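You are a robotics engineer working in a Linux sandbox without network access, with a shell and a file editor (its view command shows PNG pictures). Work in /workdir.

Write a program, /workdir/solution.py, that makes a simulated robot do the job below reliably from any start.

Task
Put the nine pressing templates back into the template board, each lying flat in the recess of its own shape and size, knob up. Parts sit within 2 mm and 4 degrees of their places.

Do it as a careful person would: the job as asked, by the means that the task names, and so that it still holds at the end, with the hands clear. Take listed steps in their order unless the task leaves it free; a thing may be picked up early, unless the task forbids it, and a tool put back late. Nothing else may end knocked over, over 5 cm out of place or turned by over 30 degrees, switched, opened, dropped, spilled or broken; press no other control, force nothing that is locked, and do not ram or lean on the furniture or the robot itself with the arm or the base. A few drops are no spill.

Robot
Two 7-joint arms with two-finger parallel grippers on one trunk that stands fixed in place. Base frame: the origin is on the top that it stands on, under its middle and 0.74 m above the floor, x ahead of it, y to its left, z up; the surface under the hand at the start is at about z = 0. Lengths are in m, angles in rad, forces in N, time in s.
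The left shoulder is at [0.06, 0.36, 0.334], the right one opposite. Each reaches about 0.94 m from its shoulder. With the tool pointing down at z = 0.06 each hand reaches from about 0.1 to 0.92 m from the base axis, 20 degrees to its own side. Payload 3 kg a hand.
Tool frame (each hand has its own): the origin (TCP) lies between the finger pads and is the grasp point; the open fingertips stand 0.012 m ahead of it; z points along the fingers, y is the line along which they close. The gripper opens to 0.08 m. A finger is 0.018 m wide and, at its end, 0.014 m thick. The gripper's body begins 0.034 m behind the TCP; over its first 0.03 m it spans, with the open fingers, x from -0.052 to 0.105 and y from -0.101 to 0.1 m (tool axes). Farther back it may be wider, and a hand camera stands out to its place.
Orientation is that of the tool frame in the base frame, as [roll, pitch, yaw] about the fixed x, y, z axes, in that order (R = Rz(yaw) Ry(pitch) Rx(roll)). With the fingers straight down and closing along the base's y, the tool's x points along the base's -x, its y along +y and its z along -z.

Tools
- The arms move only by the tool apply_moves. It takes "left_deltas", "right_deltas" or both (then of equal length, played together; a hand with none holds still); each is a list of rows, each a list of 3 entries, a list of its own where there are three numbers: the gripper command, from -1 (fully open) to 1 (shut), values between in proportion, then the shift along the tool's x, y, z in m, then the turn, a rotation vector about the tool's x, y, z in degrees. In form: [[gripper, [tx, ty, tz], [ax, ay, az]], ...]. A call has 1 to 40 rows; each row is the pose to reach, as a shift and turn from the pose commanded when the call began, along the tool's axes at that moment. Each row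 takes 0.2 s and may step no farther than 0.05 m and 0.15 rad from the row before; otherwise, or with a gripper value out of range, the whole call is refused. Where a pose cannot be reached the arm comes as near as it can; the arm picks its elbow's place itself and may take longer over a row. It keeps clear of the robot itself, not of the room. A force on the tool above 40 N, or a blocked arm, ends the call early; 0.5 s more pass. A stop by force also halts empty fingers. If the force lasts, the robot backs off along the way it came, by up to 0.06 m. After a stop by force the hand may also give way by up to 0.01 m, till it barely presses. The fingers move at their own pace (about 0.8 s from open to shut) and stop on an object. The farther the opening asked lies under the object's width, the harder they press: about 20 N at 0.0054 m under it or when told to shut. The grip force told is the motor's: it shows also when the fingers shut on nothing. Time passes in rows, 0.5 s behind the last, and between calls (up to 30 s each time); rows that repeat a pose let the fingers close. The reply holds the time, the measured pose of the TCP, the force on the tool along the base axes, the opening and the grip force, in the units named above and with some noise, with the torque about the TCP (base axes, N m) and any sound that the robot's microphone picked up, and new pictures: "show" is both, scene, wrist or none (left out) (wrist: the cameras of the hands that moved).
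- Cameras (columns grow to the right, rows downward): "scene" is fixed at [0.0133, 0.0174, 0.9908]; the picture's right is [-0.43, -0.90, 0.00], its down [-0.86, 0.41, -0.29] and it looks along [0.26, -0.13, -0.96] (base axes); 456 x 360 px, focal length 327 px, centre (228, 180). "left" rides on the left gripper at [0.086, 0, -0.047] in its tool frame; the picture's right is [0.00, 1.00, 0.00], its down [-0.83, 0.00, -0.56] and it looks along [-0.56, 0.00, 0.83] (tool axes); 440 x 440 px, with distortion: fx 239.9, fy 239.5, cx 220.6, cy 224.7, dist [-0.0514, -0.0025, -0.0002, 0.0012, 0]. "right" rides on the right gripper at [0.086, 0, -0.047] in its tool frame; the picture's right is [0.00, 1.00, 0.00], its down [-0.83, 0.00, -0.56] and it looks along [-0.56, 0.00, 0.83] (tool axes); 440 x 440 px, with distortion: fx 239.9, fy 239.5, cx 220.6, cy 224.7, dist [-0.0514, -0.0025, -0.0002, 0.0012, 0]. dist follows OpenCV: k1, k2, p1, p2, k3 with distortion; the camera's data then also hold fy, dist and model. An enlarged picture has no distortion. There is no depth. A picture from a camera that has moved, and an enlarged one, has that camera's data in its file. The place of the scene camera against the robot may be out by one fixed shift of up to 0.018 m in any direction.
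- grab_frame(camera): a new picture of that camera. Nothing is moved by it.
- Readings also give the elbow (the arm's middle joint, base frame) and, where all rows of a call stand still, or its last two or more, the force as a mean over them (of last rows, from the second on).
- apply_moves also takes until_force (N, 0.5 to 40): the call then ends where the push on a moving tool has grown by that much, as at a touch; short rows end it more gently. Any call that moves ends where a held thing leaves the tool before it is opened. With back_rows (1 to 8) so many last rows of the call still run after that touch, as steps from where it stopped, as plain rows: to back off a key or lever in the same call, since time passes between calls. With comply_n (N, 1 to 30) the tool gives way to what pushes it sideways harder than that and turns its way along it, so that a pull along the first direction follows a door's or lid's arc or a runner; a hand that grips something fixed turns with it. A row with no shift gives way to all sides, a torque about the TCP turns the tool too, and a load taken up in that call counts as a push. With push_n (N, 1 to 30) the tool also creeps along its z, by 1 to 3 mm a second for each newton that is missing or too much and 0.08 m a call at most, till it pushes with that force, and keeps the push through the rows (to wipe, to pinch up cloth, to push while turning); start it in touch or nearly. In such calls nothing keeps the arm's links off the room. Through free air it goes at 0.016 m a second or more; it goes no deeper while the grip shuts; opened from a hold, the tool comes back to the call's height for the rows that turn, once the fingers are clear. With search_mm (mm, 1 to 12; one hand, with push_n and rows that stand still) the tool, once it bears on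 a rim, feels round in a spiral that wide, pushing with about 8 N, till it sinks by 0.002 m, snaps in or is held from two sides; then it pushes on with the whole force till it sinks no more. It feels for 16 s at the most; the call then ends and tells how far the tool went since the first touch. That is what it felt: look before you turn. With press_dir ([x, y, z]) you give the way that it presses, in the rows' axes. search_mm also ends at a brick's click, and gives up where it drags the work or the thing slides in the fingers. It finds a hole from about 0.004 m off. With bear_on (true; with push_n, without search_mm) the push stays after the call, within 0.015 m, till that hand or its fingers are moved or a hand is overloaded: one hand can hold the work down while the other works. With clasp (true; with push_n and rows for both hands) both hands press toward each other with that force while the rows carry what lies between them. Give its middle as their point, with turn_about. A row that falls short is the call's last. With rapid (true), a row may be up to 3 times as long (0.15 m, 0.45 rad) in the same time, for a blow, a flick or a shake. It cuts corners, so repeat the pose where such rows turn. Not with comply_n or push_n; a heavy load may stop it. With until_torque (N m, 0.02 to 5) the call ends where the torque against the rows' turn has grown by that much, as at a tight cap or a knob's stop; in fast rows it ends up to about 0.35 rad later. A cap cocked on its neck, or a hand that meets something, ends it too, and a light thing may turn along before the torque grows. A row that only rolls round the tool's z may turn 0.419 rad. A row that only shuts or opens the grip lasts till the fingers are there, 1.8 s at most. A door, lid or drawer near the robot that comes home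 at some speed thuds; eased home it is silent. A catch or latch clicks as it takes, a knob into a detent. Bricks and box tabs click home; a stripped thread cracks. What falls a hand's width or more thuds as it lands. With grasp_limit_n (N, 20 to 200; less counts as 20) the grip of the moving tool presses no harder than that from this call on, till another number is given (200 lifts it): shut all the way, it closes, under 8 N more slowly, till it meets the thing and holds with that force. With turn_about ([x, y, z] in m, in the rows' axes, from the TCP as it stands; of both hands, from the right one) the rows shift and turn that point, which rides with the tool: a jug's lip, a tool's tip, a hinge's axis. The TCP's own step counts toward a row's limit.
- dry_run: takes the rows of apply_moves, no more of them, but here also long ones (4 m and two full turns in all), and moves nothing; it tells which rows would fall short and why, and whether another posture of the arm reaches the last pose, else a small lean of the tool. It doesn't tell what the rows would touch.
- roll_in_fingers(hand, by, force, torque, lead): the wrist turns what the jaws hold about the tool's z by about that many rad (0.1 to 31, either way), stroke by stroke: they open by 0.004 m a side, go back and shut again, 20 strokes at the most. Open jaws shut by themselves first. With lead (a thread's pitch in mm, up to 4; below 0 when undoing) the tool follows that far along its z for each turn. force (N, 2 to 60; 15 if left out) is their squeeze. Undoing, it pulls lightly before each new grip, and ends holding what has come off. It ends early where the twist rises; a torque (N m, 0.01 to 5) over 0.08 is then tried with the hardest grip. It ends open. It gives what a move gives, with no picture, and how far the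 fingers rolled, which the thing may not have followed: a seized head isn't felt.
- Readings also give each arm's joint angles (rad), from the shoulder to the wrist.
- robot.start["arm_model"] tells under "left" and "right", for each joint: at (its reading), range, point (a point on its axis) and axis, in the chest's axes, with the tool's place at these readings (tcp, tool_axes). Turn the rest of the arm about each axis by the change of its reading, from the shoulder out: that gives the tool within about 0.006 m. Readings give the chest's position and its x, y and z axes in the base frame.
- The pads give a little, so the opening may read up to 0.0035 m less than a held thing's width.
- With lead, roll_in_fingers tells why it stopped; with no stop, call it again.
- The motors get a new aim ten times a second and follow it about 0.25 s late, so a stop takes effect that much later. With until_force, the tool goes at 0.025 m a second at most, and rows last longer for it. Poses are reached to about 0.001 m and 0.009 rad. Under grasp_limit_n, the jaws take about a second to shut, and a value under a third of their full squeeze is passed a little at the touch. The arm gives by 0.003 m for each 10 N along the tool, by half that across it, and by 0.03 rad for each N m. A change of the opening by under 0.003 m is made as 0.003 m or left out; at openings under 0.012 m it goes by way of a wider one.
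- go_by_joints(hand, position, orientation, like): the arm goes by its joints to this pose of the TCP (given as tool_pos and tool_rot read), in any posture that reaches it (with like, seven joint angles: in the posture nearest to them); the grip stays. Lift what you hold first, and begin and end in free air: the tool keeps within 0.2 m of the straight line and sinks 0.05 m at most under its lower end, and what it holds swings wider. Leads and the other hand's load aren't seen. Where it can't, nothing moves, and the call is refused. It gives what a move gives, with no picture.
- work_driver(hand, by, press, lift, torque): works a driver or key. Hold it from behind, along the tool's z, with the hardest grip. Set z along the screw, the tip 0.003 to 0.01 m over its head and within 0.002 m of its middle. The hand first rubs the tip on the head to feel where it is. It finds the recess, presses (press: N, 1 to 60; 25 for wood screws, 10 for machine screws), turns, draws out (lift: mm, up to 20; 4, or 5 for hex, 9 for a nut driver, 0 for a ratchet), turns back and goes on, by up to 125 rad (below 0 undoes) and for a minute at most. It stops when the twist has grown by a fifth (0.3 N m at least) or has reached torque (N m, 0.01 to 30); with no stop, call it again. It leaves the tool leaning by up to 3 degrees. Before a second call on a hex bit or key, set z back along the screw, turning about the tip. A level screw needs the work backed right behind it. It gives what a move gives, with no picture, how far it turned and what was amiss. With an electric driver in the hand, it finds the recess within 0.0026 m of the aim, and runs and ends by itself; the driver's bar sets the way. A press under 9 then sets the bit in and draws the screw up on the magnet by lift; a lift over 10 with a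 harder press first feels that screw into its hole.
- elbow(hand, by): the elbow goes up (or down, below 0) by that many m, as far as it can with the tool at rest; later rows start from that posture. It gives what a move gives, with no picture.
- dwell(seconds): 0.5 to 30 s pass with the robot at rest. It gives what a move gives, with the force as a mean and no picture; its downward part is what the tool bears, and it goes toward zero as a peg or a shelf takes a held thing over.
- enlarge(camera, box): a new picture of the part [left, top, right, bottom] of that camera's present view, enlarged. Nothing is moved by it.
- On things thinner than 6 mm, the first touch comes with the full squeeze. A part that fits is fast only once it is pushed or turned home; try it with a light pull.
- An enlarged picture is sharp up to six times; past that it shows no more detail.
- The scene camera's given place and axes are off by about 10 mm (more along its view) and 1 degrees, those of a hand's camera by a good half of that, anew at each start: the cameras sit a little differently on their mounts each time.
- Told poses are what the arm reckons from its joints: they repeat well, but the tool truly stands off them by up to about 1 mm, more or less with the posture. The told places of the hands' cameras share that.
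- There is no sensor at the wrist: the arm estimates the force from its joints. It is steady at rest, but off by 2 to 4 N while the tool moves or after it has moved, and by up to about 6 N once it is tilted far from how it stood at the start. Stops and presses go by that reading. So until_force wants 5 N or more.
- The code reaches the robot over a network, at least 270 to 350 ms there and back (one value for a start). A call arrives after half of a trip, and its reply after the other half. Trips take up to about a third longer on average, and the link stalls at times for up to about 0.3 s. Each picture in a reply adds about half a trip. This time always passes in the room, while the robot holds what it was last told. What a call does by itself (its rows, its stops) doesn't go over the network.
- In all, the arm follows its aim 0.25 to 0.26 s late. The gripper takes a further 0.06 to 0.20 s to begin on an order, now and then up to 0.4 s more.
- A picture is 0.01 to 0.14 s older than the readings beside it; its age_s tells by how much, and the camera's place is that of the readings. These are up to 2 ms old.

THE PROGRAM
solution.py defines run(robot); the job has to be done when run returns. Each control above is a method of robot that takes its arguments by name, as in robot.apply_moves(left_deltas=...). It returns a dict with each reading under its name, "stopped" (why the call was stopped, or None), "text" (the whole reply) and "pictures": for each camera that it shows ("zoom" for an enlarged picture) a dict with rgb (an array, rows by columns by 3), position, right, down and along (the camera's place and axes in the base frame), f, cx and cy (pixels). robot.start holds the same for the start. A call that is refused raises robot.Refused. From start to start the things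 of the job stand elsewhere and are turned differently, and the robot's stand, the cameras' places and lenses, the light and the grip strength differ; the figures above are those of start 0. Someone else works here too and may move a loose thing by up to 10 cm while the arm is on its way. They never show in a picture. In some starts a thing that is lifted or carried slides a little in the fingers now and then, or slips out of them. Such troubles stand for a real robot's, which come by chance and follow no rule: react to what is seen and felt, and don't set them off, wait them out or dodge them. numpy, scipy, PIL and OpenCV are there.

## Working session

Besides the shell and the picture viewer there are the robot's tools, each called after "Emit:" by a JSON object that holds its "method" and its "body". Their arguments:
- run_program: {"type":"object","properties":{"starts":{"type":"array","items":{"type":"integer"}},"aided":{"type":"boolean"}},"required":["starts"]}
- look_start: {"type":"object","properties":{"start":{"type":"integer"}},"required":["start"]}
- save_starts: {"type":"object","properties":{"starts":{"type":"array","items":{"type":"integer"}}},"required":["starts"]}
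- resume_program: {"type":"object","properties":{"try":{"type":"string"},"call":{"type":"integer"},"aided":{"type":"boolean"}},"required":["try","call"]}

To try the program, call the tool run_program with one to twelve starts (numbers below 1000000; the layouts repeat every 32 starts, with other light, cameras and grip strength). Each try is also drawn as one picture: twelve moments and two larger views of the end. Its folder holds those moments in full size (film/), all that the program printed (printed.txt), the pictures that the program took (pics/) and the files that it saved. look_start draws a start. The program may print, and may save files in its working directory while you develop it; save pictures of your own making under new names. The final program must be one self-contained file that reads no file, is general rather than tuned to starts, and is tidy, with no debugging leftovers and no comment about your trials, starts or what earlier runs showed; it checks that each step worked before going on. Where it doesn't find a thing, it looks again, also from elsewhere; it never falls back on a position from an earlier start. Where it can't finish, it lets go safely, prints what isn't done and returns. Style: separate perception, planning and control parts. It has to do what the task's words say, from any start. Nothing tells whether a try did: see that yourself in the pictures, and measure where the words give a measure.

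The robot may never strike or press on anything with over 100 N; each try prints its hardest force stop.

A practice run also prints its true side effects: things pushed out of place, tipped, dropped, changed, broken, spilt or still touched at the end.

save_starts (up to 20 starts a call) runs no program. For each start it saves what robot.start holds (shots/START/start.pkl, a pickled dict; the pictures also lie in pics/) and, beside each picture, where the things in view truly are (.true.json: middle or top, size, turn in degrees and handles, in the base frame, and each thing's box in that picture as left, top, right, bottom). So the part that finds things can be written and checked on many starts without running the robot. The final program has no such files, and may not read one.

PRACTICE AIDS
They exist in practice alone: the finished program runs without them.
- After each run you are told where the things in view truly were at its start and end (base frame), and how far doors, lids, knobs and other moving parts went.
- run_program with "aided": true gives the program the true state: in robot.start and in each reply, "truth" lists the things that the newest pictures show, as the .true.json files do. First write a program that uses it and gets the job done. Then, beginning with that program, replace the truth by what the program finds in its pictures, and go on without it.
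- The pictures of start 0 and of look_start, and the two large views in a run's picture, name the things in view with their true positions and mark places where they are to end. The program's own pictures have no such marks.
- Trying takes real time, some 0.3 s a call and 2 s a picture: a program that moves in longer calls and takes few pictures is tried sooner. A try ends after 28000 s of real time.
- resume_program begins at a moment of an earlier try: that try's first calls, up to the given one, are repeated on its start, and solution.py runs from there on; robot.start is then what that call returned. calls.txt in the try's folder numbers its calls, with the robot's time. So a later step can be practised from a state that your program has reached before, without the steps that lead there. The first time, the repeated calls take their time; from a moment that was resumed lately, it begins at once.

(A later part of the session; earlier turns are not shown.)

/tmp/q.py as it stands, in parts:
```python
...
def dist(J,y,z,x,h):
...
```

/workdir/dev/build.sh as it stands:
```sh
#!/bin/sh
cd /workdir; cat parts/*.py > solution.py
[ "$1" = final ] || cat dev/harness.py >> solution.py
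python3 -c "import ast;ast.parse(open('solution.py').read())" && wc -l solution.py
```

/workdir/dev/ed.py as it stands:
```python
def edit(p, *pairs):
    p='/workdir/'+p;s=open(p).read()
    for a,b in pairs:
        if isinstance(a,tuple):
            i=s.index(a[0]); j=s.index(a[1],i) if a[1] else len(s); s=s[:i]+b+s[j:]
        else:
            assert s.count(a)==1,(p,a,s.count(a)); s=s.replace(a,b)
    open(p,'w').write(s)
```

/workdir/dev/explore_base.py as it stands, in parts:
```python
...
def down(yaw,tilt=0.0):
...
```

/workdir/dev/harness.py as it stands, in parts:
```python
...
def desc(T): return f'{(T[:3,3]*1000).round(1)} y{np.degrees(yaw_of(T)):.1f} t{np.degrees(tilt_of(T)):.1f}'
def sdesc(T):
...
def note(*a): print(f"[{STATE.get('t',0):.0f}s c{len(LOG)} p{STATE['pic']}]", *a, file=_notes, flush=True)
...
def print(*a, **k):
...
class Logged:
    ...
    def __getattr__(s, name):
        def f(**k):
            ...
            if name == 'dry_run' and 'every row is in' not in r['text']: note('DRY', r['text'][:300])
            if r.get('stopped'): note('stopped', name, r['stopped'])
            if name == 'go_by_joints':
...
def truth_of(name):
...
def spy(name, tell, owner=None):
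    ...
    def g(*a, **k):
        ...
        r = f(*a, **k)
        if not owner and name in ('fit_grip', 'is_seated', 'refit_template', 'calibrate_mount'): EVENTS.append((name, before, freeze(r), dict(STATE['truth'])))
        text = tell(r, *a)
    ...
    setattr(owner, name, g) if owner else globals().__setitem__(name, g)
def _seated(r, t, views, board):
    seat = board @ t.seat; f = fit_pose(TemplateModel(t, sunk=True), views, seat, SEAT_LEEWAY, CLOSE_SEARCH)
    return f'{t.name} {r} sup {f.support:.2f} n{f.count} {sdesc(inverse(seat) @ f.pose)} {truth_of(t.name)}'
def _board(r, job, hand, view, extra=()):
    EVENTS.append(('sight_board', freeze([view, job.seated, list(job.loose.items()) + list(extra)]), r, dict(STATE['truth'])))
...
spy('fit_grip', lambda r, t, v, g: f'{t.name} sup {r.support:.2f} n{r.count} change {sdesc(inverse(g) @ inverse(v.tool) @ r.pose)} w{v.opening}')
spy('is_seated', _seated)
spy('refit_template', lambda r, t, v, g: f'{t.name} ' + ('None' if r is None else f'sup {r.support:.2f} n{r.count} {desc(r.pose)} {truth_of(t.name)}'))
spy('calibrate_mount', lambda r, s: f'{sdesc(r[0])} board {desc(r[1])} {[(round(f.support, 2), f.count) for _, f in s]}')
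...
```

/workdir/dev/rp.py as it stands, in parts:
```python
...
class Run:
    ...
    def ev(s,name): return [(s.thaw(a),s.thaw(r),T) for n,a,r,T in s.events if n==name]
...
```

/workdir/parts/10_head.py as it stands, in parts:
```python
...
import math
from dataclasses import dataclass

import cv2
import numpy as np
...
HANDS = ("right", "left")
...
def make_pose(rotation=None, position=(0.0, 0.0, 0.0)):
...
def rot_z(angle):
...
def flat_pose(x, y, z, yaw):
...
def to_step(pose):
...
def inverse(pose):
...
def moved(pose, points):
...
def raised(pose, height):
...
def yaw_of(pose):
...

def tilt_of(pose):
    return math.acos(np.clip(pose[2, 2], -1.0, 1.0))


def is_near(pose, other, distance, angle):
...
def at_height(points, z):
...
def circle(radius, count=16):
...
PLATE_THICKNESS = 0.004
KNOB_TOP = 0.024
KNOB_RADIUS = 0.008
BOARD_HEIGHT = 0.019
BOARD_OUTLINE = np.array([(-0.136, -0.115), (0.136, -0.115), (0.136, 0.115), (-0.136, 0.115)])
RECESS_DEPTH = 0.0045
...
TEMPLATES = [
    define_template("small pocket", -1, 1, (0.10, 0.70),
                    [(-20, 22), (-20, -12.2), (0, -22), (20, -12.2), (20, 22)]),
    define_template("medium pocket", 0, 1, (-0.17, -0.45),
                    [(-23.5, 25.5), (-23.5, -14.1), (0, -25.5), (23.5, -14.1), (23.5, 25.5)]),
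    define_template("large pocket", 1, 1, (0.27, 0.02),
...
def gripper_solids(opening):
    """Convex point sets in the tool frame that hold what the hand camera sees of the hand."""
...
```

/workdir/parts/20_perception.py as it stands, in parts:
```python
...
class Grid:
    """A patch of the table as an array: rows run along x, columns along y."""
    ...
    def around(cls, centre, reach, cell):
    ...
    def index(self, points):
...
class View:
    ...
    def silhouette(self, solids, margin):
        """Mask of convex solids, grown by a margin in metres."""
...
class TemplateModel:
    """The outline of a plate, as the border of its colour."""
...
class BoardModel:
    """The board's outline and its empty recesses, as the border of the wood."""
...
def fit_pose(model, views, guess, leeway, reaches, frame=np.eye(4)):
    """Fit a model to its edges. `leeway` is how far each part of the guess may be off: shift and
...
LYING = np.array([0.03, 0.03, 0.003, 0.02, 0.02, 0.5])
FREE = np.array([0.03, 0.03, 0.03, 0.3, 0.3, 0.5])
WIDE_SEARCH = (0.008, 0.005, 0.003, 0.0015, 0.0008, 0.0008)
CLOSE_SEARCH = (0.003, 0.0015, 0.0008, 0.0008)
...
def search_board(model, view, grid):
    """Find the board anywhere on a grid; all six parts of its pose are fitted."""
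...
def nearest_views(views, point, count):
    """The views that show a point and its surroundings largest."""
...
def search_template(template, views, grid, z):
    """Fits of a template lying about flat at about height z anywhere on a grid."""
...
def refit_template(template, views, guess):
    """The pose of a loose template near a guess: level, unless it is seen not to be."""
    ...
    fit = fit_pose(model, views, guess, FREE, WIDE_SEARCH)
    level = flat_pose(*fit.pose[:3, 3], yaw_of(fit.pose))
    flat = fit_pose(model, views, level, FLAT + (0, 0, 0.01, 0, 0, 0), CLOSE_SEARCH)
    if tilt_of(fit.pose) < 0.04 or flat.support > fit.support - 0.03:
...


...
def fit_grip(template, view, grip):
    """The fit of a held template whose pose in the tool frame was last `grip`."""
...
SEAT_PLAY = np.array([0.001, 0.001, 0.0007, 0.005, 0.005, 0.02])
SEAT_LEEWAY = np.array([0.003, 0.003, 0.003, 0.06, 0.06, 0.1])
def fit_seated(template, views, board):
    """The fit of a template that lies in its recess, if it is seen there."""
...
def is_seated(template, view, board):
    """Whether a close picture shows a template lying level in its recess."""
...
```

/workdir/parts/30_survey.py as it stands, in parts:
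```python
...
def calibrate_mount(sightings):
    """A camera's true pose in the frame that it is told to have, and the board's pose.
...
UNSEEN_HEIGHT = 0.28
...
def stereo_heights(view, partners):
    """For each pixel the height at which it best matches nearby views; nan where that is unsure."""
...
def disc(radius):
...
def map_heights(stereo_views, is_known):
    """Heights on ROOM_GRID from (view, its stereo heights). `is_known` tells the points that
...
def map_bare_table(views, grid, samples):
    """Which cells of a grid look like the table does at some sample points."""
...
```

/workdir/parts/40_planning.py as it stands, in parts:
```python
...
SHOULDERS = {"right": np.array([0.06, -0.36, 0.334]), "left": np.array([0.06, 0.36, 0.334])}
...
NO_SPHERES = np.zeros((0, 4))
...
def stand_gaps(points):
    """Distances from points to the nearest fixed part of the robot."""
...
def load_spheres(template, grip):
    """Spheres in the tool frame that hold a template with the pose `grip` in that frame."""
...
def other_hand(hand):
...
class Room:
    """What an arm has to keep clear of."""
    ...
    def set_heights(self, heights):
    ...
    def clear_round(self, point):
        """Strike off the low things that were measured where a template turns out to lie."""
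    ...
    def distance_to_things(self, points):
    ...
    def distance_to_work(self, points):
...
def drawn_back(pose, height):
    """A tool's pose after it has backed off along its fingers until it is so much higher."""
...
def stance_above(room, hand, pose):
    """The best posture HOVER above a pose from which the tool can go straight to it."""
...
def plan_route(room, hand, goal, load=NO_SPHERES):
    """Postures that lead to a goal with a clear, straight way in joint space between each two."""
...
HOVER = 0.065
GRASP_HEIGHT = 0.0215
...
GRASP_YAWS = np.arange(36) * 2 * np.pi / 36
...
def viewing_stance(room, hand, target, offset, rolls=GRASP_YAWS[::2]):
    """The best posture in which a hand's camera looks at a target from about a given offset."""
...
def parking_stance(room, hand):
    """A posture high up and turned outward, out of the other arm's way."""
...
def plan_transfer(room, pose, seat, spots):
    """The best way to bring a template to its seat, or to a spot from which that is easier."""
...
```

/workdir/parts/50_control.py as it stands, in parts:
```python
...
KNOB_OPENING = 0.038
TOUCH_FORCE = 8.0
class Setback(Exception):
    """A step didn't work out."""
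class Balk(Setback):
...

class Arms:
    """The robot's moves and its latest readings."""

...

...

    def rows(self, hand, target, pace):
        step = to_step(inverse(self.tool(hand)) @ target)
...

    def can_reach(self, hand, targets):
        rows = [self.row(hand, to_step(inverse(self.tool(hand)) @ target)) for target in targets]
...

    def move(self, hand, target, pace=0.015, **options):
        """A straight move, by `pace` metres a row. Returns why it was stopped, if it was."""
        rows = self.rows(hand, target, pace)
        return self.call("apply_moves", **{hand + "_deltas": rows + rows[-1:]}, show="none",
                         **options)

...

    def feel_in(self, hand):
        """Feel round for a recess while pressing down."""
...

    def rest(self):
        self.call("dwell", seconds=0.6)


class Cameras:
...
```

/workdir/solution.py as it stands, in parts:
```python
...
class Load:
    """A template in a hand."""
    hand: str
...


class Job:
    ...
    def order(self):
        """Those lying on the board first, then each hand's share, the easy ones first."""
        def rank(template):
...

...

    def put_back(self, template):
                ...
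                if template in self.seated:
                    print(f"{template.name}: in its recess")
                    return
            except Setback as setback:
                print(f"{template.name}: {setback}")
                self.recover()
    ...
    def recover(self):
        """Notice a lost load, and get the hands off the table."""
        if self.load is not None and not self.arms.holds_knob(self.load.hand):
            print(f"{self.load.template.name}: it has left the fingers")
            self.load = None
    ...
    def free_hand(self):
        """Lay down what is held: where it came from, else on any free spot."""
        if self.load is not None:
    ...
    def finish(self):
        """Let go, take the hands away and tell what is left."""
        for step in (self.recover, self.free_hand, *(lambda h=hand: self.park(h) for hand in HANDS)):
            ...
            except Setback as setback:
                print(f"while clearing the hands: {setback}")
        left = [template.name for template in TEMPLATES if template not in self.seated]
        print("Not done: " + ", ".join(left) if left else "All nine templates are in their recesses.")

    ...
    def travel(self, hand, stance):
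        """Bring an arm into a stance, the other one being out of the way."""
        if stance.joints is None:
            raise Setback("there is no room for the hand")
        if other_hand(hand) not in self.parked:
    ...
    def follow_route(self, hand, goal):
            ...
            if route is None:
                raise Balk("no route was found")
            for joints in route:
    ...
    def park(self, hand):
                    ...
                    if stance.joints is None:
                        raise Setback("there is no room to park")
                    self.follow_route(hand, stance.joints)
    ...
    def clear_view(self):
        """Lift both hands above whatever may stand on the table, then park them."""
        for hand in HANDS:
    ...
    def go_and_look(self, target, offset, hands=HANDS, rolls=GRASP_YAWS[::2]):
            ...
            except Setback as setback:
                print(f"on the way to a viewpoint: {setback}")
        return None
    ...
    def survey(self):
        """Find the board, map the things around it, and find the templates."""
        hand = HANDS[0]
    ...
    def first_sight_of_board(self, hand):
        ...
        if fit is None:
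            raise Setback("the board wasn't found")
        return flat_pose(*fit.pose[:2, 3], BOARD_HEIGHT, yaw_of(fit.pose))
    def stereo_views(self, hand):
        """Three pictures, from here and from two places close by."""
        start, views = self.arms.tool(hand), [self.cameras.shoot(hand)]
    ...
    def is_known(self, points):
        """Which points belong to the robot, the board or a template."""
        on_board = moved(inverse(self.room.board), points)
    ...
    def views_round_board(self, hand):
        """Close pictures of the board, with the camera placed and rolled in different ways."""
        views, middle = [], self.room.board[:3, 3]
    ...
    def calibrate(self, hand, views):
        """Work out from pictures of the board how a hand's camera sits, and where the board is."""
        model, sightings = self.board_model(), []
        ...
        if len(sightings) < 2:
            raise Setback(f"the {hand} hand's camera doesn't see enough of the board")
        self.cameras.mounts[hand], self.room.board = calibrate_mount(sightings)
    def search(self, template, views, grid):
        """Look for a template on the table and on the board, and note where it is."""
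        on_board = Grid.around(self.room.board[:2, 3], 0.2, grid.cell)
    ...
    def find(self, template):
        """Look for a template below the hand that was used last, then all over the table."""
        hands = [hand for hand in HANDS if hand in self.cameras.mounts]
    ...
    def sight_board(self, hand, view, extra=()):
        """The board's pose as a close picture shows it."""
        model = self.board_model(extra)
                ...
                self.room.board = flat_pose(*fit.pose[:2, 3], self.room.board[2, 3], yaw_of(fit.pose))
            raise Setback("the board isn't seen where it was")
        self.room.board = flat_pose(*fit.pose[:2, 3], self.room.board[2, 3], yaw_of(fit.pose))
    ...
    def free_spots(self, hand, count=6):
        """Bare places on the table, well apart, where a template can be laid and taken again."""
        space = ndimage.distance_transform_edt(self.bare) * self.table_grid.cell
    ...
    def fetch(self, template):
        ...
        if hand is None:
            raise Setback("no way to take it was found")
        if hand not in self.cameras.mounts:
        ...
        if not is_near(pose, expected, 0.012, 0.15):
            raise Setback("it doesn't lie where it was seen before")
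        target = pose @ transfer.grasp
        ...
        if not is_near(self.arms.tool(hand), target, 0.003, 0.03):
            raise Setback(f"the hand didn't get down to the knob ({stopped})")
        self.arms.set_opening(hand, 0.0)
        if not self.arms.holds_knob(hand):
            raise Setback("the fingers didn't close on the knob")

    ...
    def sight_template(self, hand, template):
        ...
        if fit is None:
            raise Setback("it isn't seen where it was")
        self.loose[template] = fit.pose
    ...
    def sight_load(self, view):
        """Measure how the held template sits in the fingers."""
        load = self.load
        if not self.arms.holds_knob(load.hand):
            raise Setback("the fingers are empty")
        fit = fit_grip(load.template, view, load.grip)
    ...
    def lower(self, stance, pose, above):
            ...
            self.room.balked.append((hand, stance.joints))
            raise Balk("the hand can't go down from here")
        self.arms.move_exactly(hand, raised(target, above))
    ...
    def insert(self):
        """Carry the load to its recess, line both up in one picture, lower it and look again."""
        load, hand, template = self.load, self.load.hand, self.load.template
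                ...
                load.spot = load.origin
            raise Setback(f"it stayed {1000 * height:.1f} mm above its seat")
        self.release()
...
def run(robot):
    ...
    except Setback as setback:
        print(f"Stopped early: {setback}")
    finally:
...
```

```bash
cd /workdir && cp parts/60_job.py dev/60_job_old.txt && cat > parts/60_job.py <<'EOF'


# ---------------------------------------------------------------------------
# The job
# ---------------------------------------------------------------------------

SURVEY_HEIGHT = 0.44
STEREO_BASE = 0.05
SPOT_RADIUS = 0.05
ATTEMPTS = 8
ROUNDS = 3


@dataclass
class Load:
    """A template in a hand."""
    hand: str
    template: Template
    grip: np.ndarray          # its pose in the tool frame
    origin: np.ndarray        # where it was taken from
    spot: np.ndarray = None   # where on the table it is to go, if not into its recess
    misses: int = 0


class Job:
    def __init__(self, robot):
        self.arms = Arms(robot)
        self.cameras = Cameras(self.arms)
        self.room = Room()
        self.loose = {}           # template -> its pose, for those that lie about and are found
        self.seated = set()
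        self.load = None
        self.parked = set()
        self.stations = []        # points of the table that the survey looks down on
        self.table_grid, self.bare = None, None

    # -- the whole --

    def run(self):
        self.clear_view()
        self.survey()
        for _ in range(ROUNDS):
            for template in self.order():
                self.put_back(template)
            self.check_board()
            if len(self.seated) == len(TEMPLATES):
                break

    def order(self):
        """Those lying on the board first, then each hand's share, the easy ones first."""
        def rank(template):
            if template not in self.loose:
                return 4, 0.0
            transfer = self.plan(template, [])
            if self.loose[template][2, 3] > PLATE_THICKNESS:
                return 0, transfer.cost
            return (3 if transfer.hand is None else 1 + HANDS.index(transfer.hand)), transfer.cost

        return sorted((other for other in TEMPLATES if other not in self.seated), key=rank)

    def put_back(self, template):
        """Bring a template into its recess, going on from wherever a setback leaves it."""
        for _ in range(ATTEMPTS):
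            try:
                if self.load is None:
                    self.fetch(template)
                if self.load is not None and self.load.spot is not None:
                    self.set_down()
                elif self.load is not None:
                    self.insert()
            except Setback as setback:
                print(f"{template.name}: {setback}")
                self.recover()
                if isinstance(setback, Impasse):
                    break
            if template in self.seated:
                print(f"{template.name}: in its recess")
                break
        self.free_hand()

    def recover(self):
        """Notice a lost load, and get the hands off the table."""
        if self.load is not None and not self.arms.holds_knob(self.load.hand):
            print(f"{self.load.template.name}: it has left the fingers")
            self.load = None
        for hand in set(HANDS) - self.parked:
            if self.load is None:
                self.arms.set_opening(hand, KNOB_OPENING)
            rise = BOARD_HEIGHT + GRASP_HEIGHT + HOVER - self.arms.tool(hand)[2, 3]
            if rise > 0.025:
                self.withdraw(hand, min(rise, HOVER))

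    def free_hand(self):
        """Lay down what is held: where it came from, else on any free spot."""
        if self.load is None:
            return
        for spot in [self.load.origin] + self.free_spots():
            try:
                self.load.spot = spot
                self.set_down()
            except Setback as setback:
                print(f"while laying a template down: {setback}")
                self.recover()
            if self.load is None:
                return

    def finish(self):
        """Let go, take the hands away and tell what is left."""
        for step in [self.recover, self.free_hand] + [partial(self.park, hand) for hand in HANDS]:
            try:
                step()
            except Setback as setback:
                print(f"while clearing the hands: {setback}")
        left = [template.name for template in TEMPLATES if template not in self.seated]
        print("Not done: " + ", ".join(left) if left else "All templates are in their recesses.")

    # -- getting about --

    def seat(self, template):
        return self.room.board @ template.seat

    def update_room(self, without=None):
        self.room.joints = {hand: self.arms.joints(hand) for hand in HANDS}
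        poses = [pose for template, pose in self.loose.items() if template is not without]
        poses += [self.seat(template) for template in self.seated]
        self.room.knobs = np.reshape([moved(pose, (0, 0, KNOB_TOP - KNOB_RADIUS))
                                      for pose in poses], (-1, 3))

    def travel(self, hand, stance):
        """Bring an arm into a stance, the other one being out of the way."""
        if stance.joints is None:
            raise Setback("there is no room for the hand")
        self.park(other_hand(hand))
        self.parked.discard(hand)
        self.follow_route(hand, stance.joints)

    def follow_route(self, hand, goal):
        self.update_room()
        load = NO_SPHERES if self.load is None else load_spheres(self.load.template, self.load.grip)
        try:
            route = plan_route(self.room, hand, goal, load)
            if route is None:
                raise Balk("no route was found")
            for joints in route:
                self.arms.swing(hand, joints)
        except Balk:
            self.room.balked.append((hand, goal))
            raise
        finally:
            self.update_room()

    def park(self, hand):
        for attempts_left in (2, 1, 0):
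            if hand in self.parked:
                return
            self.update_room()
            stance = parking_stance(self.room, hand)
            if stance.joints is None:
                raise Setback("there is no room to park")
            try:
                self.follow_route(hand, stance.joints)
                self.parked.add(hand)
            except Balk:
                if not attempts_left:
                    raise
            finally:
                self.room.resting[hand] = self.arms.joints(hand)

    def clear_view(self):
        """Lift both hands above whatever may stand on the table, then park them."""
        for hand in HANDS:
            tool = self.arms.tool(hand)
            rise = max(UNSEEN_HEIGHT + 0.1 - tool[2, 3], 0.0)
            self.arms.move(hand, raised(tool, rise), pace=0.03)
        self.room.resting = {hand: self.arms.joints(hand) for hand in HANDS}
        for hand in reversed(HANDS):
            self.park(hand)

    def withdraw(self, hand, height=HOVER):
        """Draw a hand back along its fingers; a load first goes straight up, out of any recess."""
        tool = self.arms.tool(hand)
        lift = RECESS_DEPTH + 0.002 if self.load is not None and tool[2, 3] > 0.03 else 0.0
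        lifted = raised(tool, lift)
        self.arms.move(hand, lifted, drawn_back(lifted, height - lift), pace=0.012)

    def go_and_look(self, target, offset, hands=None, rolls=GRASP_YAWS[::2]):
        """Point a hand's camera at a target. Returns the hand, or None if none got there."""
        hands = hands or list(self.cameras.mounts)
        for _ in range(2):
            self.update_room()
            stances = {hand: viewing_stance(self.room, hand, target, np.array(offset), rolls)
                       for hand in hands}
            hand = min(hands, key=lambda hand: stances[hand].cost + 2.0 * (hand in self.parked))
            try:
                self.travel(hand, stances[hand])
                return hand
            except Setback as setback:
                print(f"on the way to a viewpoint: {setback}")
        return None

    # -- the survey --

    def survey(self):
        """Find the board, map the things around it, and find the templates."""
        hand = HANDS[0]
        board = self.first_sight_of_board(hand)
        self.stations = [np.r_[board[:2, 3] + (x, y), 0.0] for x, ys in
                         ((0.06, (0.28, 0.0, -0.28)), (-0.14, (-0.28, 0.0, 0.28))) for y in ys]
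        groups = [self.stereo_views(hand) for station in self.stations
                  if self.go_and_look(station, (0.0, 0.0, SURVEY_HEIGHT), [hand])]
        self.room.board = board
        self.calibrate(hand, [view for group in groups for view in group[::2]])
        groups = [[self.cameras.adjusted(hand, view) for view in group] for group in groups]
        stereo = [(view, stereo_heights(view, partners)) for view, *partners in groups]
        self.room.set_heights(map_heights(stereo, self.is_known))

        views = [group[0] for group in groups]
        self.calibrate(hand, views + self.views_round_board(hand))
        views = [self.cameras.adjusted(hand, view) for view in views]
        self.table_grid = Grid.around(self.room.board[:2, 3] - (0.05, 0.0), (0.4, 0.55), 0.0025)
        for template in TEMPLATES:
            self.search(template, views, self.table_grid)
        self.room.set_heights(map_heights(stereo, self.is_known))
        samples = [pose[:2, 3] + circle(0.05, 8) for pose in self.loose.values()]
        samples.append(moved(self.room.board, at_height(1.15 * BOARD_OUTLINE, 0.0))[:, :2])
        self.bare = map_bare_table(views, self.table_grid, np.concatenate(samples))

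    def first_sight_of_board(self, hand):
        grid = Grid.around((0.4, 0.0), (0.5, 0.9), 0.004)
        fit = search_board(BoardModel(), self.cameras.scene(), grid)
        for y in (-0.2, -0.5, 0.1, 0.4):
            if fit is None and self.go_and_look(np.array([0.38, y, 0.0]), (0, 0, 0.5), [hand]):
                fit = search_board(BoardModel(), self.cameras.shoot(hand), grid)
        if fit is None:
            raise Impasse("the board wasn't found")
        return levelled(fit.pose, BOARD_HEIGHT)

    def stereo_views(self, hand):
        """Three pictures, from here and from two places close by."""
        start, views = self.arms.tool(hand), [self.cameras.shoot(hand)]
        outward = np.r_[start[:2, 3] - SHOULDERS[hand][:2], 0.0]
        reach = np.linalg.norm(outward)
        outward *= math.copysign(STEREO_BASE, 0.45 - reach) / reach
        for turn in (-0.7, 0.7):
            self.arms.move(hand, make_pose(None, rot_z(turn) @ outward) @ start, pace=0.03)
            views.append(self.cameras.shoot(hand))
        return views

    def is_known(self, points):
        """Which points belong to the robot, the board or a template."""
        def within(centre, radius):
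            return np.linalg.norm(points[:, :2] - centre[:2], axis=1) < radius

        on_board = moved(inverse(self.room.board), points)
        known = ((np.abs(on_board[:, :2]) < BOARD_OUTLINE.max(0) + 0.012).all(1)
                 & (on_board[:, 2] < 0.03))
        for pose in self.loose.values():
            known |= within(pose[:, 3], 0.025) & (points[:, 2] < 0.05)
        for shoulder in SHOULDERS.values():
            known |= within(shoulder, 0.16) & (points[:, 2] > 0.12)
        return known | (stand_gaps(points) < 0.03)

    def views_round_board(self, hand):
        """Close pictures of the board, with the camera placed and rolled in different ways."""
        views, middle = [], self.room.board[:3, 3]
        facing = math.atan2(*(middle - SHOULDERS[hand])[1::-1])
        for offset, roll in (((-0.03, 0.1, 0.23), -1.0), ((-0.14, 0.0, 0.2), 0.0),
                             ((-0.03, -0.1, 0.23), 1.0)):
            if self.go_and_look(middle, offset, [hand], facing + roll + np.array([0.0, -0.3, 0.3])):
                views.append(self.cameras.shoot(hand))
        return views

    def calibrate(self, hand, views):
        """Work out from pictures of the board how a hand's camera sits, and where the board is."""
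        model, sightings = self.board_model(), []
        grid = Grid.around(self.room.board[:2, 3], 0.33, 0.004)
        for view in nearest_views(views, self.room.board[:3, 3], 6):
            fit = search_board(model, self.cameras.adjusted(hand, view), grid)
            if fit is not None:
                sightings.append((view, fit_pose(model, [view], fit.pose, FREE, CLOSE_SEARCH)))
        if len(sightings) < 2:
            raise Setback(f"the {hand} hand's camera doesn't see enough of the board")
        self.cameras.mounts[hand], self.room.board = calibrate_mount(sightings)

    # -- looking --

    def board_model(self, extra=()):
        return BoardModel(self.seated, list(self.loose.items()) + list(extra))

    def note_loose(self, template, pose):
        self.loose[template] = pose
        self.room.clear_round(pose[:3, 3])

    def search(self, template, views, grid):
        """Look for a template on the table and on the board, and note where it is."""
        on_board = Grid.around(self.room.board[:2, 3], 0.2, grid.cell)
        fits = (search_template(template, views, grid, 0.0)
                + search_template(template, views, on_board, BOARD_HEIGHT - 0.002))
        fits = [fit for fit in fits
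                if self.room.distance_to_things(moved(fit.pose, [(0.0, 0.0, 0.07)]))[0] > 0.005]
        if fits:
            self.note_loose(template, max(fits, key=lambda fit: fit.support).pose)
        return bool(fits)

    def find(self, template):
        """Look for a template below the hand that was used last, then all over the table."""
        busy = min(HANDS, key=lambda hand: hand in self.parked)
        here = self.arms.tool(busy)[:3, 3] * (1, 1, 0)
        stations = sorted(self.stations, key=lambda station: np.linalg.norm(station - here))
        sights = [(here, (0.0, 0.0, 0.3))]
        for offset in ((0.0, 0.0, 0.36), (-0.1, 0.1, 0.3)):
            sights += [(station, offset) for station in stations]
        for target, offset in sights:
            hand = self.go_and_look(target, offset)
            grid = Grid.around(target, 0.32, 0.002)
            if hand and self.search(template, [self.cameras.shoot(hand)], grid):
                return
        raise Impasse("it wasn't found")

    def sight_board(self, hand, view, extra=()):
        """The board's pose as a close picture shows it."""
        model, height = self.board_model(extra), self.room.board[2, 3]
        fit = fit_pose(model, [view], self.room.board, NUDGED, WIDE_SEARCH[1:])
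        if fit.support < 0.5 or fit.count < 30:
            fit = search_board(model, self.cameras.shoot(hand),
                               Grid.around(self.room.board[:2, 3], 0.33, 0.003))
            if fit is not None:
                self.room.board = levelled(fit.pose, height)
            raise Setback("the board isn't seen where it was")
        self.room.board = levelled(fit.pose, height)
        return fit.pose

    def sight_template(self, hand, template):
        """Look closely at a template, and note whether it is seated or where it lies."""
        expected = self.loose.pop(template)
        at_seat = is_near(expected, self.seat(template), 0.008, 0.15)
        view = self.cameras.shoot(hand, expected[:3, 3], 0.085 if at_seat else 0.065)
        if at_seat:
            board = self.sight_board(hand, view, [(template, expected)])
            if is_seated(template, view, board):
                self.seated.add(template)
                return
        fit = refit_template(template, [view], expected)
        if fit is None or fit.support < 0.75:
            view = self.cameras.shoot(hand)
            if self.search(template, [view], Grid.around(expected[:2, 3], 0.18, 0.0015)):
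                found = refit_template(template, [view], self.loose.pop(template))
                fit = max(filter(None, (fit, found)), key=lambda fit: fit.support, default=None)
        if fit is None:
            raise Setback("it isn't seen where it was")
        self.note_loose(template, fit.pose)

    def sight_load(self, view):
        """Measure how the held template sits in the fingers."""
        load = self.load
        if not self.arms.holds_knob(load.hand):
            raise Setback("the fingers are empty")
        fit = fit_grip(load.template, view, load.grip)
        if fit.support > 0.5:
            load.grip = inverse(view.tool) @ fit.pose

    def inspect(self, template):
        """Go and look at a template from close above."""
        hand = self.go_and_look(self.loose[template][:3, 3], (0.0, 0.0, 0.16))
        if hand:
            self.sight_template(hand, template)

    def check_board(self):
        """Look at the whole board from two sides, and closely at any template that is in doubt."""
        middle, views = self.room.board[:3, 3], []
        for side in (-1, 1):
            hand = self.go_and_look(middle, (-0.05, 0.09 * side, 0.24))
            if hand:
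                view = self.cameras.shoot(hand, middle, 0.17)
                fit = fit_pose(self.board_model(), [view], self.room.board, FREE, WIDE_SEARCH)
                if fit.support > 0.5:
                    view.pose = self.room.board @ inverse(fit.pose) @ view.pose
                    views.append(view)
        for template in TEMPLATES:
            if template in self.seated and not fit_seated(template, views, self.room.board):
                self.seated.discard(template)
                self.loose[template] = self.seat(template)
                try:
                    self.inspect(template)
                except Setback as setback:
                    print(f"{template.name}: {setback}")

    # -- handling --

    def free_spots(self, count=6):
        """Bare places on the table, well apart, where a template can be laid and taken again."""
        space = ndimage.distance_transform_edt(self.bare) * self.table_grid.cell
        points = at_height(self.table_grid.points()[::4, ::4][space[::4, ::4] > SPOT_RADIUS], 0.0)
        for pose in self.loose.values():
            points = points[np.linalg.norm(points - pose[:3, 3], axis=1) > 0.1]
        points = points[(self.room.distance_to_work(points + (0, 0, 0.06)) > 0.059)
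                        & (self.room.distance_to_things(points) > SPOT_RADIUS)]
        reach = np.linalg.norm(points[:, :2] - SHOULDERS[HANDS[0]][:2], axis=1)
        costs = (np.abs(reach - 0.42) + 0.3 * np.linalg.norm(points - self.room.board[:3, 3], axis=1)
                 - 2 * np.minimum(self.room.distance_to_things(points + (0, 0, 0.07)), 0.13))
        spots = []
        for point in points[np.argsort(costs)]:
            if len(spots) < count and all(math.dist(point, spot) > 0.08 for spot in spots):
                spots.append(point)
        return [make_pose(None, spot) for spot in spots]

    def mark_bare(self, template, pose):
        """Note that the table is free where a template lay."""
        if pose[2, 3] < PLATE_THICKNESS:
            outline = moved(pose, at_height(template.outline, 0.0))
            corners = np.round(self.table_grid.index(outline)[:, ::-1]).astype(np.int32)
            footprint = cv2.fillConvexPoly(np.zeros(self.bare.shape, np.uint8), corners, 1)
            self.bare |= cv2.dilate(footprint, disc(5)) > 0

    def plan(self, template, spots):
        self.update_room(without=template)
        return plan_transfer(self.room, self.loose[template], self.seat(template), spots)

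    def fetch(self, template):
        """Go to a template and look at it closely; unless it is seated, pick it up."""
        if template not in self.loose:
            self.find(template)
        transfer = self.plan(template, self.free_spots())
        hand = transfer.hand
        if hand is None:
            before = self.loose[template]
            self.inspect(template)
            if template in self.seated:
                return
            unchanged = is_near(self.loose[template], before, 0.003, 0.05)
            raise (Impasse if unchanged else Setback)("no way to take it was found")
        if hand not in self.cameras.mounts:
            self.calibrate(hand, self.views_round_board(hand))
            self.update_room(without=template)

        expected = self.loose[template]
        stance = stance_above(self.room, hand, expected @ transfer.grasp)
        self.arms.set_opening(hand, KNOB_OPENING)
        self.travel(hand, stance)
        self.sight_template(hand, template)
        if template not in self.seated:
            if not is_near(self.loose[template], expected, 0.012, 0.15):
                raise Setback("it doesn't lie where it was seen before")
            self.pick_up(template, transfer, stance)

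    def descend(self, hand, stance, near, target, pace):
        """Go exactly to a pose near a target, then on until the target is reached or touched."""
        if not self.arms.can_reach(hand, [near, target]):
            self.room.balked.append((hand, stance.joints))
            raise Balk("the hand can't go down from here")
        self.arms.move_exactly(hand, near)
        self.arms.move(hand, target, pace=pace, until_force=TOUCH_FORCE)

    def pick_up(self, template, transfer, stance):
        hand, pose = transfer.hand, self.loose[template]
        target = pose @ transfer.grasp
        self.descend(hand, stance, drawn_back(target, 0.02), target, pace=0.004)
        if not is_near(self.arms.tool(hand), target, 0.003, 0.03):
            raise Setback("the hand didn't get down to the knob")
        self.arms.set_opening(hand, 0.0)
        if not self.arms.holds_knob(hand):
            raise Setback("the fingers didn't close on the knob")

        grip = inverse(self.arms.tool(hand)) @ pose
        grip[1, 3] -= moved(grip, (0.0, 0.0, KNOB_TOP - 0.005))[1]   # the fingers centre the knob
        self.load = Load(hand, template, grip, self.loose.pop(template), transfer.spot)
        self.mark_bare(template, pose)
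        self.withdraw(hand)
        if transfer.spot is None:
            self.sight_load(self.cameras.shoot(hand, self.held_pose()[:3, 3], 0.06))

    def held_pose(self):
        return self.arms.tool(self.load.hand) @ self.load.grip

    def carry_above(self, pose):
        """Bring the load to HOVER above a pose. Returns the stance taken."""
        load = self.load
        self.update_room()
        stance = stance_above(self.room, load.hand, pose @ inverse(load.grip))
        if stance.joints is None:
            load.spot = load.origin
        self.travel(load.hand, stance)
        return stance

    def lower(self, stance, pose, above):
        """Lower the load onto a pose, the last part straight down. Returns how high it stays."""
        hand, target = self.load.hand, pose @ inverse(self.load.grip)
        self.descend(hand, stance, raised(target, above), raised(target, -0.0015), pace=0.0015)
        if not self.arms.holds_knob(hand):
            raise Setback("the fingers are empty")
        return self.arms.tool(hand)[2, 3] - target[2, 3]

    def release(self):
        """Open the fingers, note where the load lies, and draw the hand back."""
        hand = self.load.hand
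        self.loose[self.load.template], self.load = self.held_pose(), None
        self.arms.set_opening(hand, KNOB_OPENING)
        self.withdraw(hand)

    def set_down(self):
        """Lay the load on its spot."""
        template, spot = self.load.template, self.load.spot
        self.lower(self.carry_above(spot), spot, 0.015)
        self.release()
        self.loose[template] = spot

    def insert(self):
        """Carry the load to its recess, line both up in one picture, lower it and look again."""
        load, hand, template = self.load, self.load.hand, self.load.template
        stance = self.carry_above(self.seat(template))
        view = self.cameras.shoot(hand, raised(self.held_pose(), -HOVER / 2)[:3, 3], 0.085)
        self.sight_load(view)
        board = self.sight_board(hand, view, [(template, self.held_pose())])
        height = self.lower(stance, board @ template.seat, RECESS_DEPTH + 0.004)
        if height > 0.0015:
            load.misses += 1
            on_the_rim = height < RECESS_DEPTH + 0.002
            if load.misses < 2 or not on_the_rim:
                load.spot = None if load.misses < 2 else load.origin
                raise Setback(f"it stayed {1000 * height:.1f} mm above its seat")
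        self.release()
        self.sight_template(hand, template)


def run(robot):
    job = Job(robot)
    try:
        job.run()
    except Setback as setback:
        print(f"Stopped early: {setback}")
    finally:
        job.finish()
EOF
cd dev && python3 - <<'EOF'
from ed import edit
edit('parts/10_head.py',
 ("from dataclasses import dataclass\n","from dataclasses import dataclass\nfrom functools import partial\n"),
 ("def tilt_of(pose):","def levelled(pose, z):\n    return flat_pose(*pose[:2, 3], z, yaw_of(pose))\n\n\ndef tilt_of(pose):"))
edit('parts/20_perception.py',
 ("FREE = np.array(","NUDGED = np.array([0.01, 0.01, 0.002, 0.004, 0.004, 0.05])\nFREE = np.array("),
 ("    level = flat_pose(*fit.pose[:3, 3], yaw_of(fit.pose))\n","    level = levelled(fit.pose, fit.pose[2, 3])\n"))
edit('parts/50_control.py',
 ('class Arms:','class Impasse(Setback):\n    """Trying again at once wouldn\'t help."""\n\n\nclass Arms:'),
 (("    def rows(self","    def can_reach"),'''    def rows(self, hand, targets, pace):
        rows, start = [], np.zeros(6)
        for target in targets:
            end = to_step(inverse(self.tool(hand)) @ target)
            shift, turn = np.linalg.norm((end - start).reshape(2, 3), axis=1)
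            count = int(np.clip(np.ceil(max(shift / pace, turn / 0.1)), 1, 38 // len(targets)))
            rows += [self.row(hand, step) for step in np.linspace(start, end, count + 1)[1:]]
            start = end
        return rows

'''),
 (("    def move(self","        return self.call(\"apply_moves\""),'''    def move(self, hand, *targets, pace=0.015, **options):
        """Straight moves, by `pace` metres a row. Returns why they were stopped, if they were."""
        rows = self.rows(hand, targets, pace)
'''),
 (("    def feel_in","    def rest"),""))
edit('dev/harness.py',
 (("def _seated","def _board"),'''def _seated(r, t, view, board):
    seat = board @ t.seat; m = TemplateModel(t, sunk=True); f = fit_pose(m, [view], seat, SEAT_PLAY, CLOSE_SEARCH[1:]); g = fit_pose(m, [view], f.pose, SEAT_LEEWAY, CLOSE_SEARCH[1:])
    return f'{t.name} {r} sup {f.support:.2f} n{f.count} {sdesc(inverse(seat) @ f.pose)} tilt {np.degrees(tilt_of(inverse(board) @ g.pose)):.1f} {truth_of(t.name)}'
def _farseated(r, t, views, board):
    if len(views) == 1: return
    return f'{t.name} ' + ('None' if r is None else f'sup {r.support:.2f} n{r.count} {sdesc(inverse(board @ t.seat) @ r.pose)}') + f' {truth_of(t.name)}'
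'''),
 ("spy('is_seated', _seated)","spy('is_seated', _seated)\nspy('fit_seated', _farseated)"),
 ("('fit_grip', 'is_seated',","('fit_grip', 'is_seated', 'fit_seated',"),
 ("if r.get('stopped'): note('stopped', name, r['stopped'])","if r.get('stopped'): note('stopped', name, r['stopped'][:80])"))
EOF
cd /workdir && grep -n "RawText\|import" dev/lib.py | head; sh dev/build.sh; cat dev/lib.py | head -50
```

```text
1:import glob,pickle,sys,cv2,numpy as np
3:from mont import mont
2105 solution.py
import glob,pickle,sys,cv2,numpy as np
sys.path.insert(0,'/workdir/dev')
from mont import mont
for _f in sorted(glob.glob('/workdir/parts/*.py')):
    exec(compile(open(_f).read(),_f,'exec'))
np.set_printoptions(precision=2,suppress=True,linewidth=200)
def draw(view,model,pose,reach=0.001,scale=2,im=None):
    if im is None:
        im=np.clip(view.rgb[...,::-1],0,255).astype(np.uint8).copy(); im[view.hidden>0]//=2
        im=cv2.resize(im,None,fx=scale,fy=scale,interpolation=cv2.INTER_CUBIC)
    P,A,E=measure_outline(model,view,pose,reach)
    if len(P):
      U=view.project(moved(pose,P))
      for u,e in zip(U,E):
        ok=np.linalg.norm(u-e)<max(1,0.0005*view.pixels_per_metre(pose[:3,3]))
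        cv2.circle(im,tuple(((u+.5)*scale-.5).round().astype(int)),1,(0,255,0) if ok else (0,0,255),-1)
    return im
def desc(T): return f'{(T[:3,3]*1000).round(2)} yaw {np.degrees(yaw_of(T)):.2f} tilt {np.degrees(tilt_of(T)):.2f}'
```

```bash
cd /workdir/dev && cat > e16.py <<'EOF'
from rp import *
import time
for n in (12,):
    r=Run(n); a,_,T=r.ev('survey')[0]; loose,board,bare,grid,mounts,greys=a
    mounts=dict(mounts);greys=dict(greys)
    views=[]
    for i in (1,4,7,10,13,16):
        v=r.view(i); v.pose=v.told_pose@mounts['right']; v.grey=greys['right']
        v.hidden=v.silhouette([moved(v.tool,p) for p in gripper_solids(v.opening)],0.0012); views.append(v)
    for t in TEMPLATES:
        t0=time.time()
        f=search_template(t,views,grid,0.0); g=search_template(t,views,Grid.around(board[:2,3],0.2,grid.cell),BOARD_HEIGHT-0.002)
        tt=T[t.name+' template']
        print(t.name,tt['centre'],tt['yaw'],f'{time.time()-t0:.1f}s')
        for x in f+g: print('    ',desc(x.pose),f'{x.support:.2f}',x.count)
EOF
python3 e16.py
```

```text
small pocket [0.167, -0.143, 0.012] -160.0 1.1s
     [ 164.22 -146.09    2.69] yaw -69.78 tilt 0.24 0.79 147
     [ 165.78 -143.52    2.41] yaw -160.47 tilt 0.21 0.99 181
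     [ 167.42 -148.46    1.38] yaw 19.70 tilt 0.09 0.82 157
     [ 164.21 -146.19    2.42] yaw -69.70 tilt 0.22 0.80 148
     [ 168.72 -144.69    1.74] yaw 108.80 tilt 0.18 0.80 150
     [ 165.98 -143.68    1.16] yaw 131.95 tilt 0.09 0.59 111
medium pocket [0.556, 0.099, 0.012] -55.0 0.7s
     [555.88  98.37   0.11] yaw -54.48 tilt 0.45 0.95 222
     [559.57  98.83   0.2 ] yaw 36.24 tilt 0.12 0.68 159
     [557.6  101.72  -0.04] yaw -145.70 tilt 0.17 0.66 154
     [562.01 102.76   0.08] yaw 125.37 tilt 0.19 0.71 167
     [561.99 102.74   0.1 ] yaw 125.16 tilt 0.19 0.72 168
large pocket [0.381, -0.401, 0.012] 159.0 0.6s
     [ 380.04 -402.24    1.29] yaw 159.89 tilt 0.07 0.98 262
     [ 381.95 -405.07    1.68] yaw 68.19 tilt 0.11 0.65 175
     [ 376.88 -403.48    1.66] yaw -108.52 tilt 0.05 0.68 181
     [ 377.6  -408.86    1.2 ] yaw -19.72 tilt 0.08 0.64 172
     [ 381.95 -405.08    1.69] yaw 68.07 tilt 0.11 0.65 175
red collar [0.258, -0.39, 0.012] 43.0 1.0s
     [ 256.75 -390.02    0.72] yaw 42.63 tilt 0.41 0.92 224
     [ 256.75 -390.02    0.72] yaw 42.65 tilt 0.41 0.92 224
round pocket [0.102, 0.039, 0.012] 98.0 0.5s
     [102.58  39.13   0.28] yaw 98.10 tilt 0.44 0.93 234
     [102.63  39.09   0.47] yaw 8.22 tilt 0.46 0.79 200
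     [102.66  39.22   0.52] yaw -172.60 tilt 0.19 0.74 187
     [99.24 38.91  0.86] yaw -83.83 tilt 0.18 0.62 157
green collar [0.197, 0.103, 0.012] 108.0 0.5s
     [195.49 102.83   0.08] yaw 107.56 tilt 0.65 0.89 216
cuff [0.354, -0.315, 0.012] -165.0 4.5s
     [ 353.34 -315.95    0.58] yaw -164.68 tilt 0.20 0.89 232
     [ 353.39 -316.01    0.42] yaw 15.39 tilt 0.11 0.72 186
     [ 353.35 -315.95    0.66] yaw -164.82 tilt 0.20 0.90 235
     [ 353.56 -316.04    0.46] yaw 15.07 tilt 0.13 0.77 199
placket [0.245, -0.125, 0.012] 82.0 3.2s
     [ 244.24 -125.89    0.47] yaw 81.49 tilt 0.19 0.88 196
     [ 243.56 -130.42    0.38] yaw -98.47 tilt 0.19 0.77 172
     [ 244.93 -129.75    8.48] yaw -97.43 tilt 0.14 0.70 157
     [ 245.2  -125.66    7.56] yaw 81.96 tilt 0.26 0.77 172
flap [0.206, -0.008, 0.012] -30.0 0.7s
     [205.64  -7.34  -0.36] yaw -29.79 tilt 0.36 0.92 208
     [208.2   -2.73   0.69] yaw 152.24 tilt 0.12 0.56 126
```

```bash
cd /workdir && sed -i 's/if fit is None or fit.support < 0.75:/if fit is None or fit.support < 0.86:/' parts/60_job.py && sh dev/build.sh
```

```text
2105 solution.py
```

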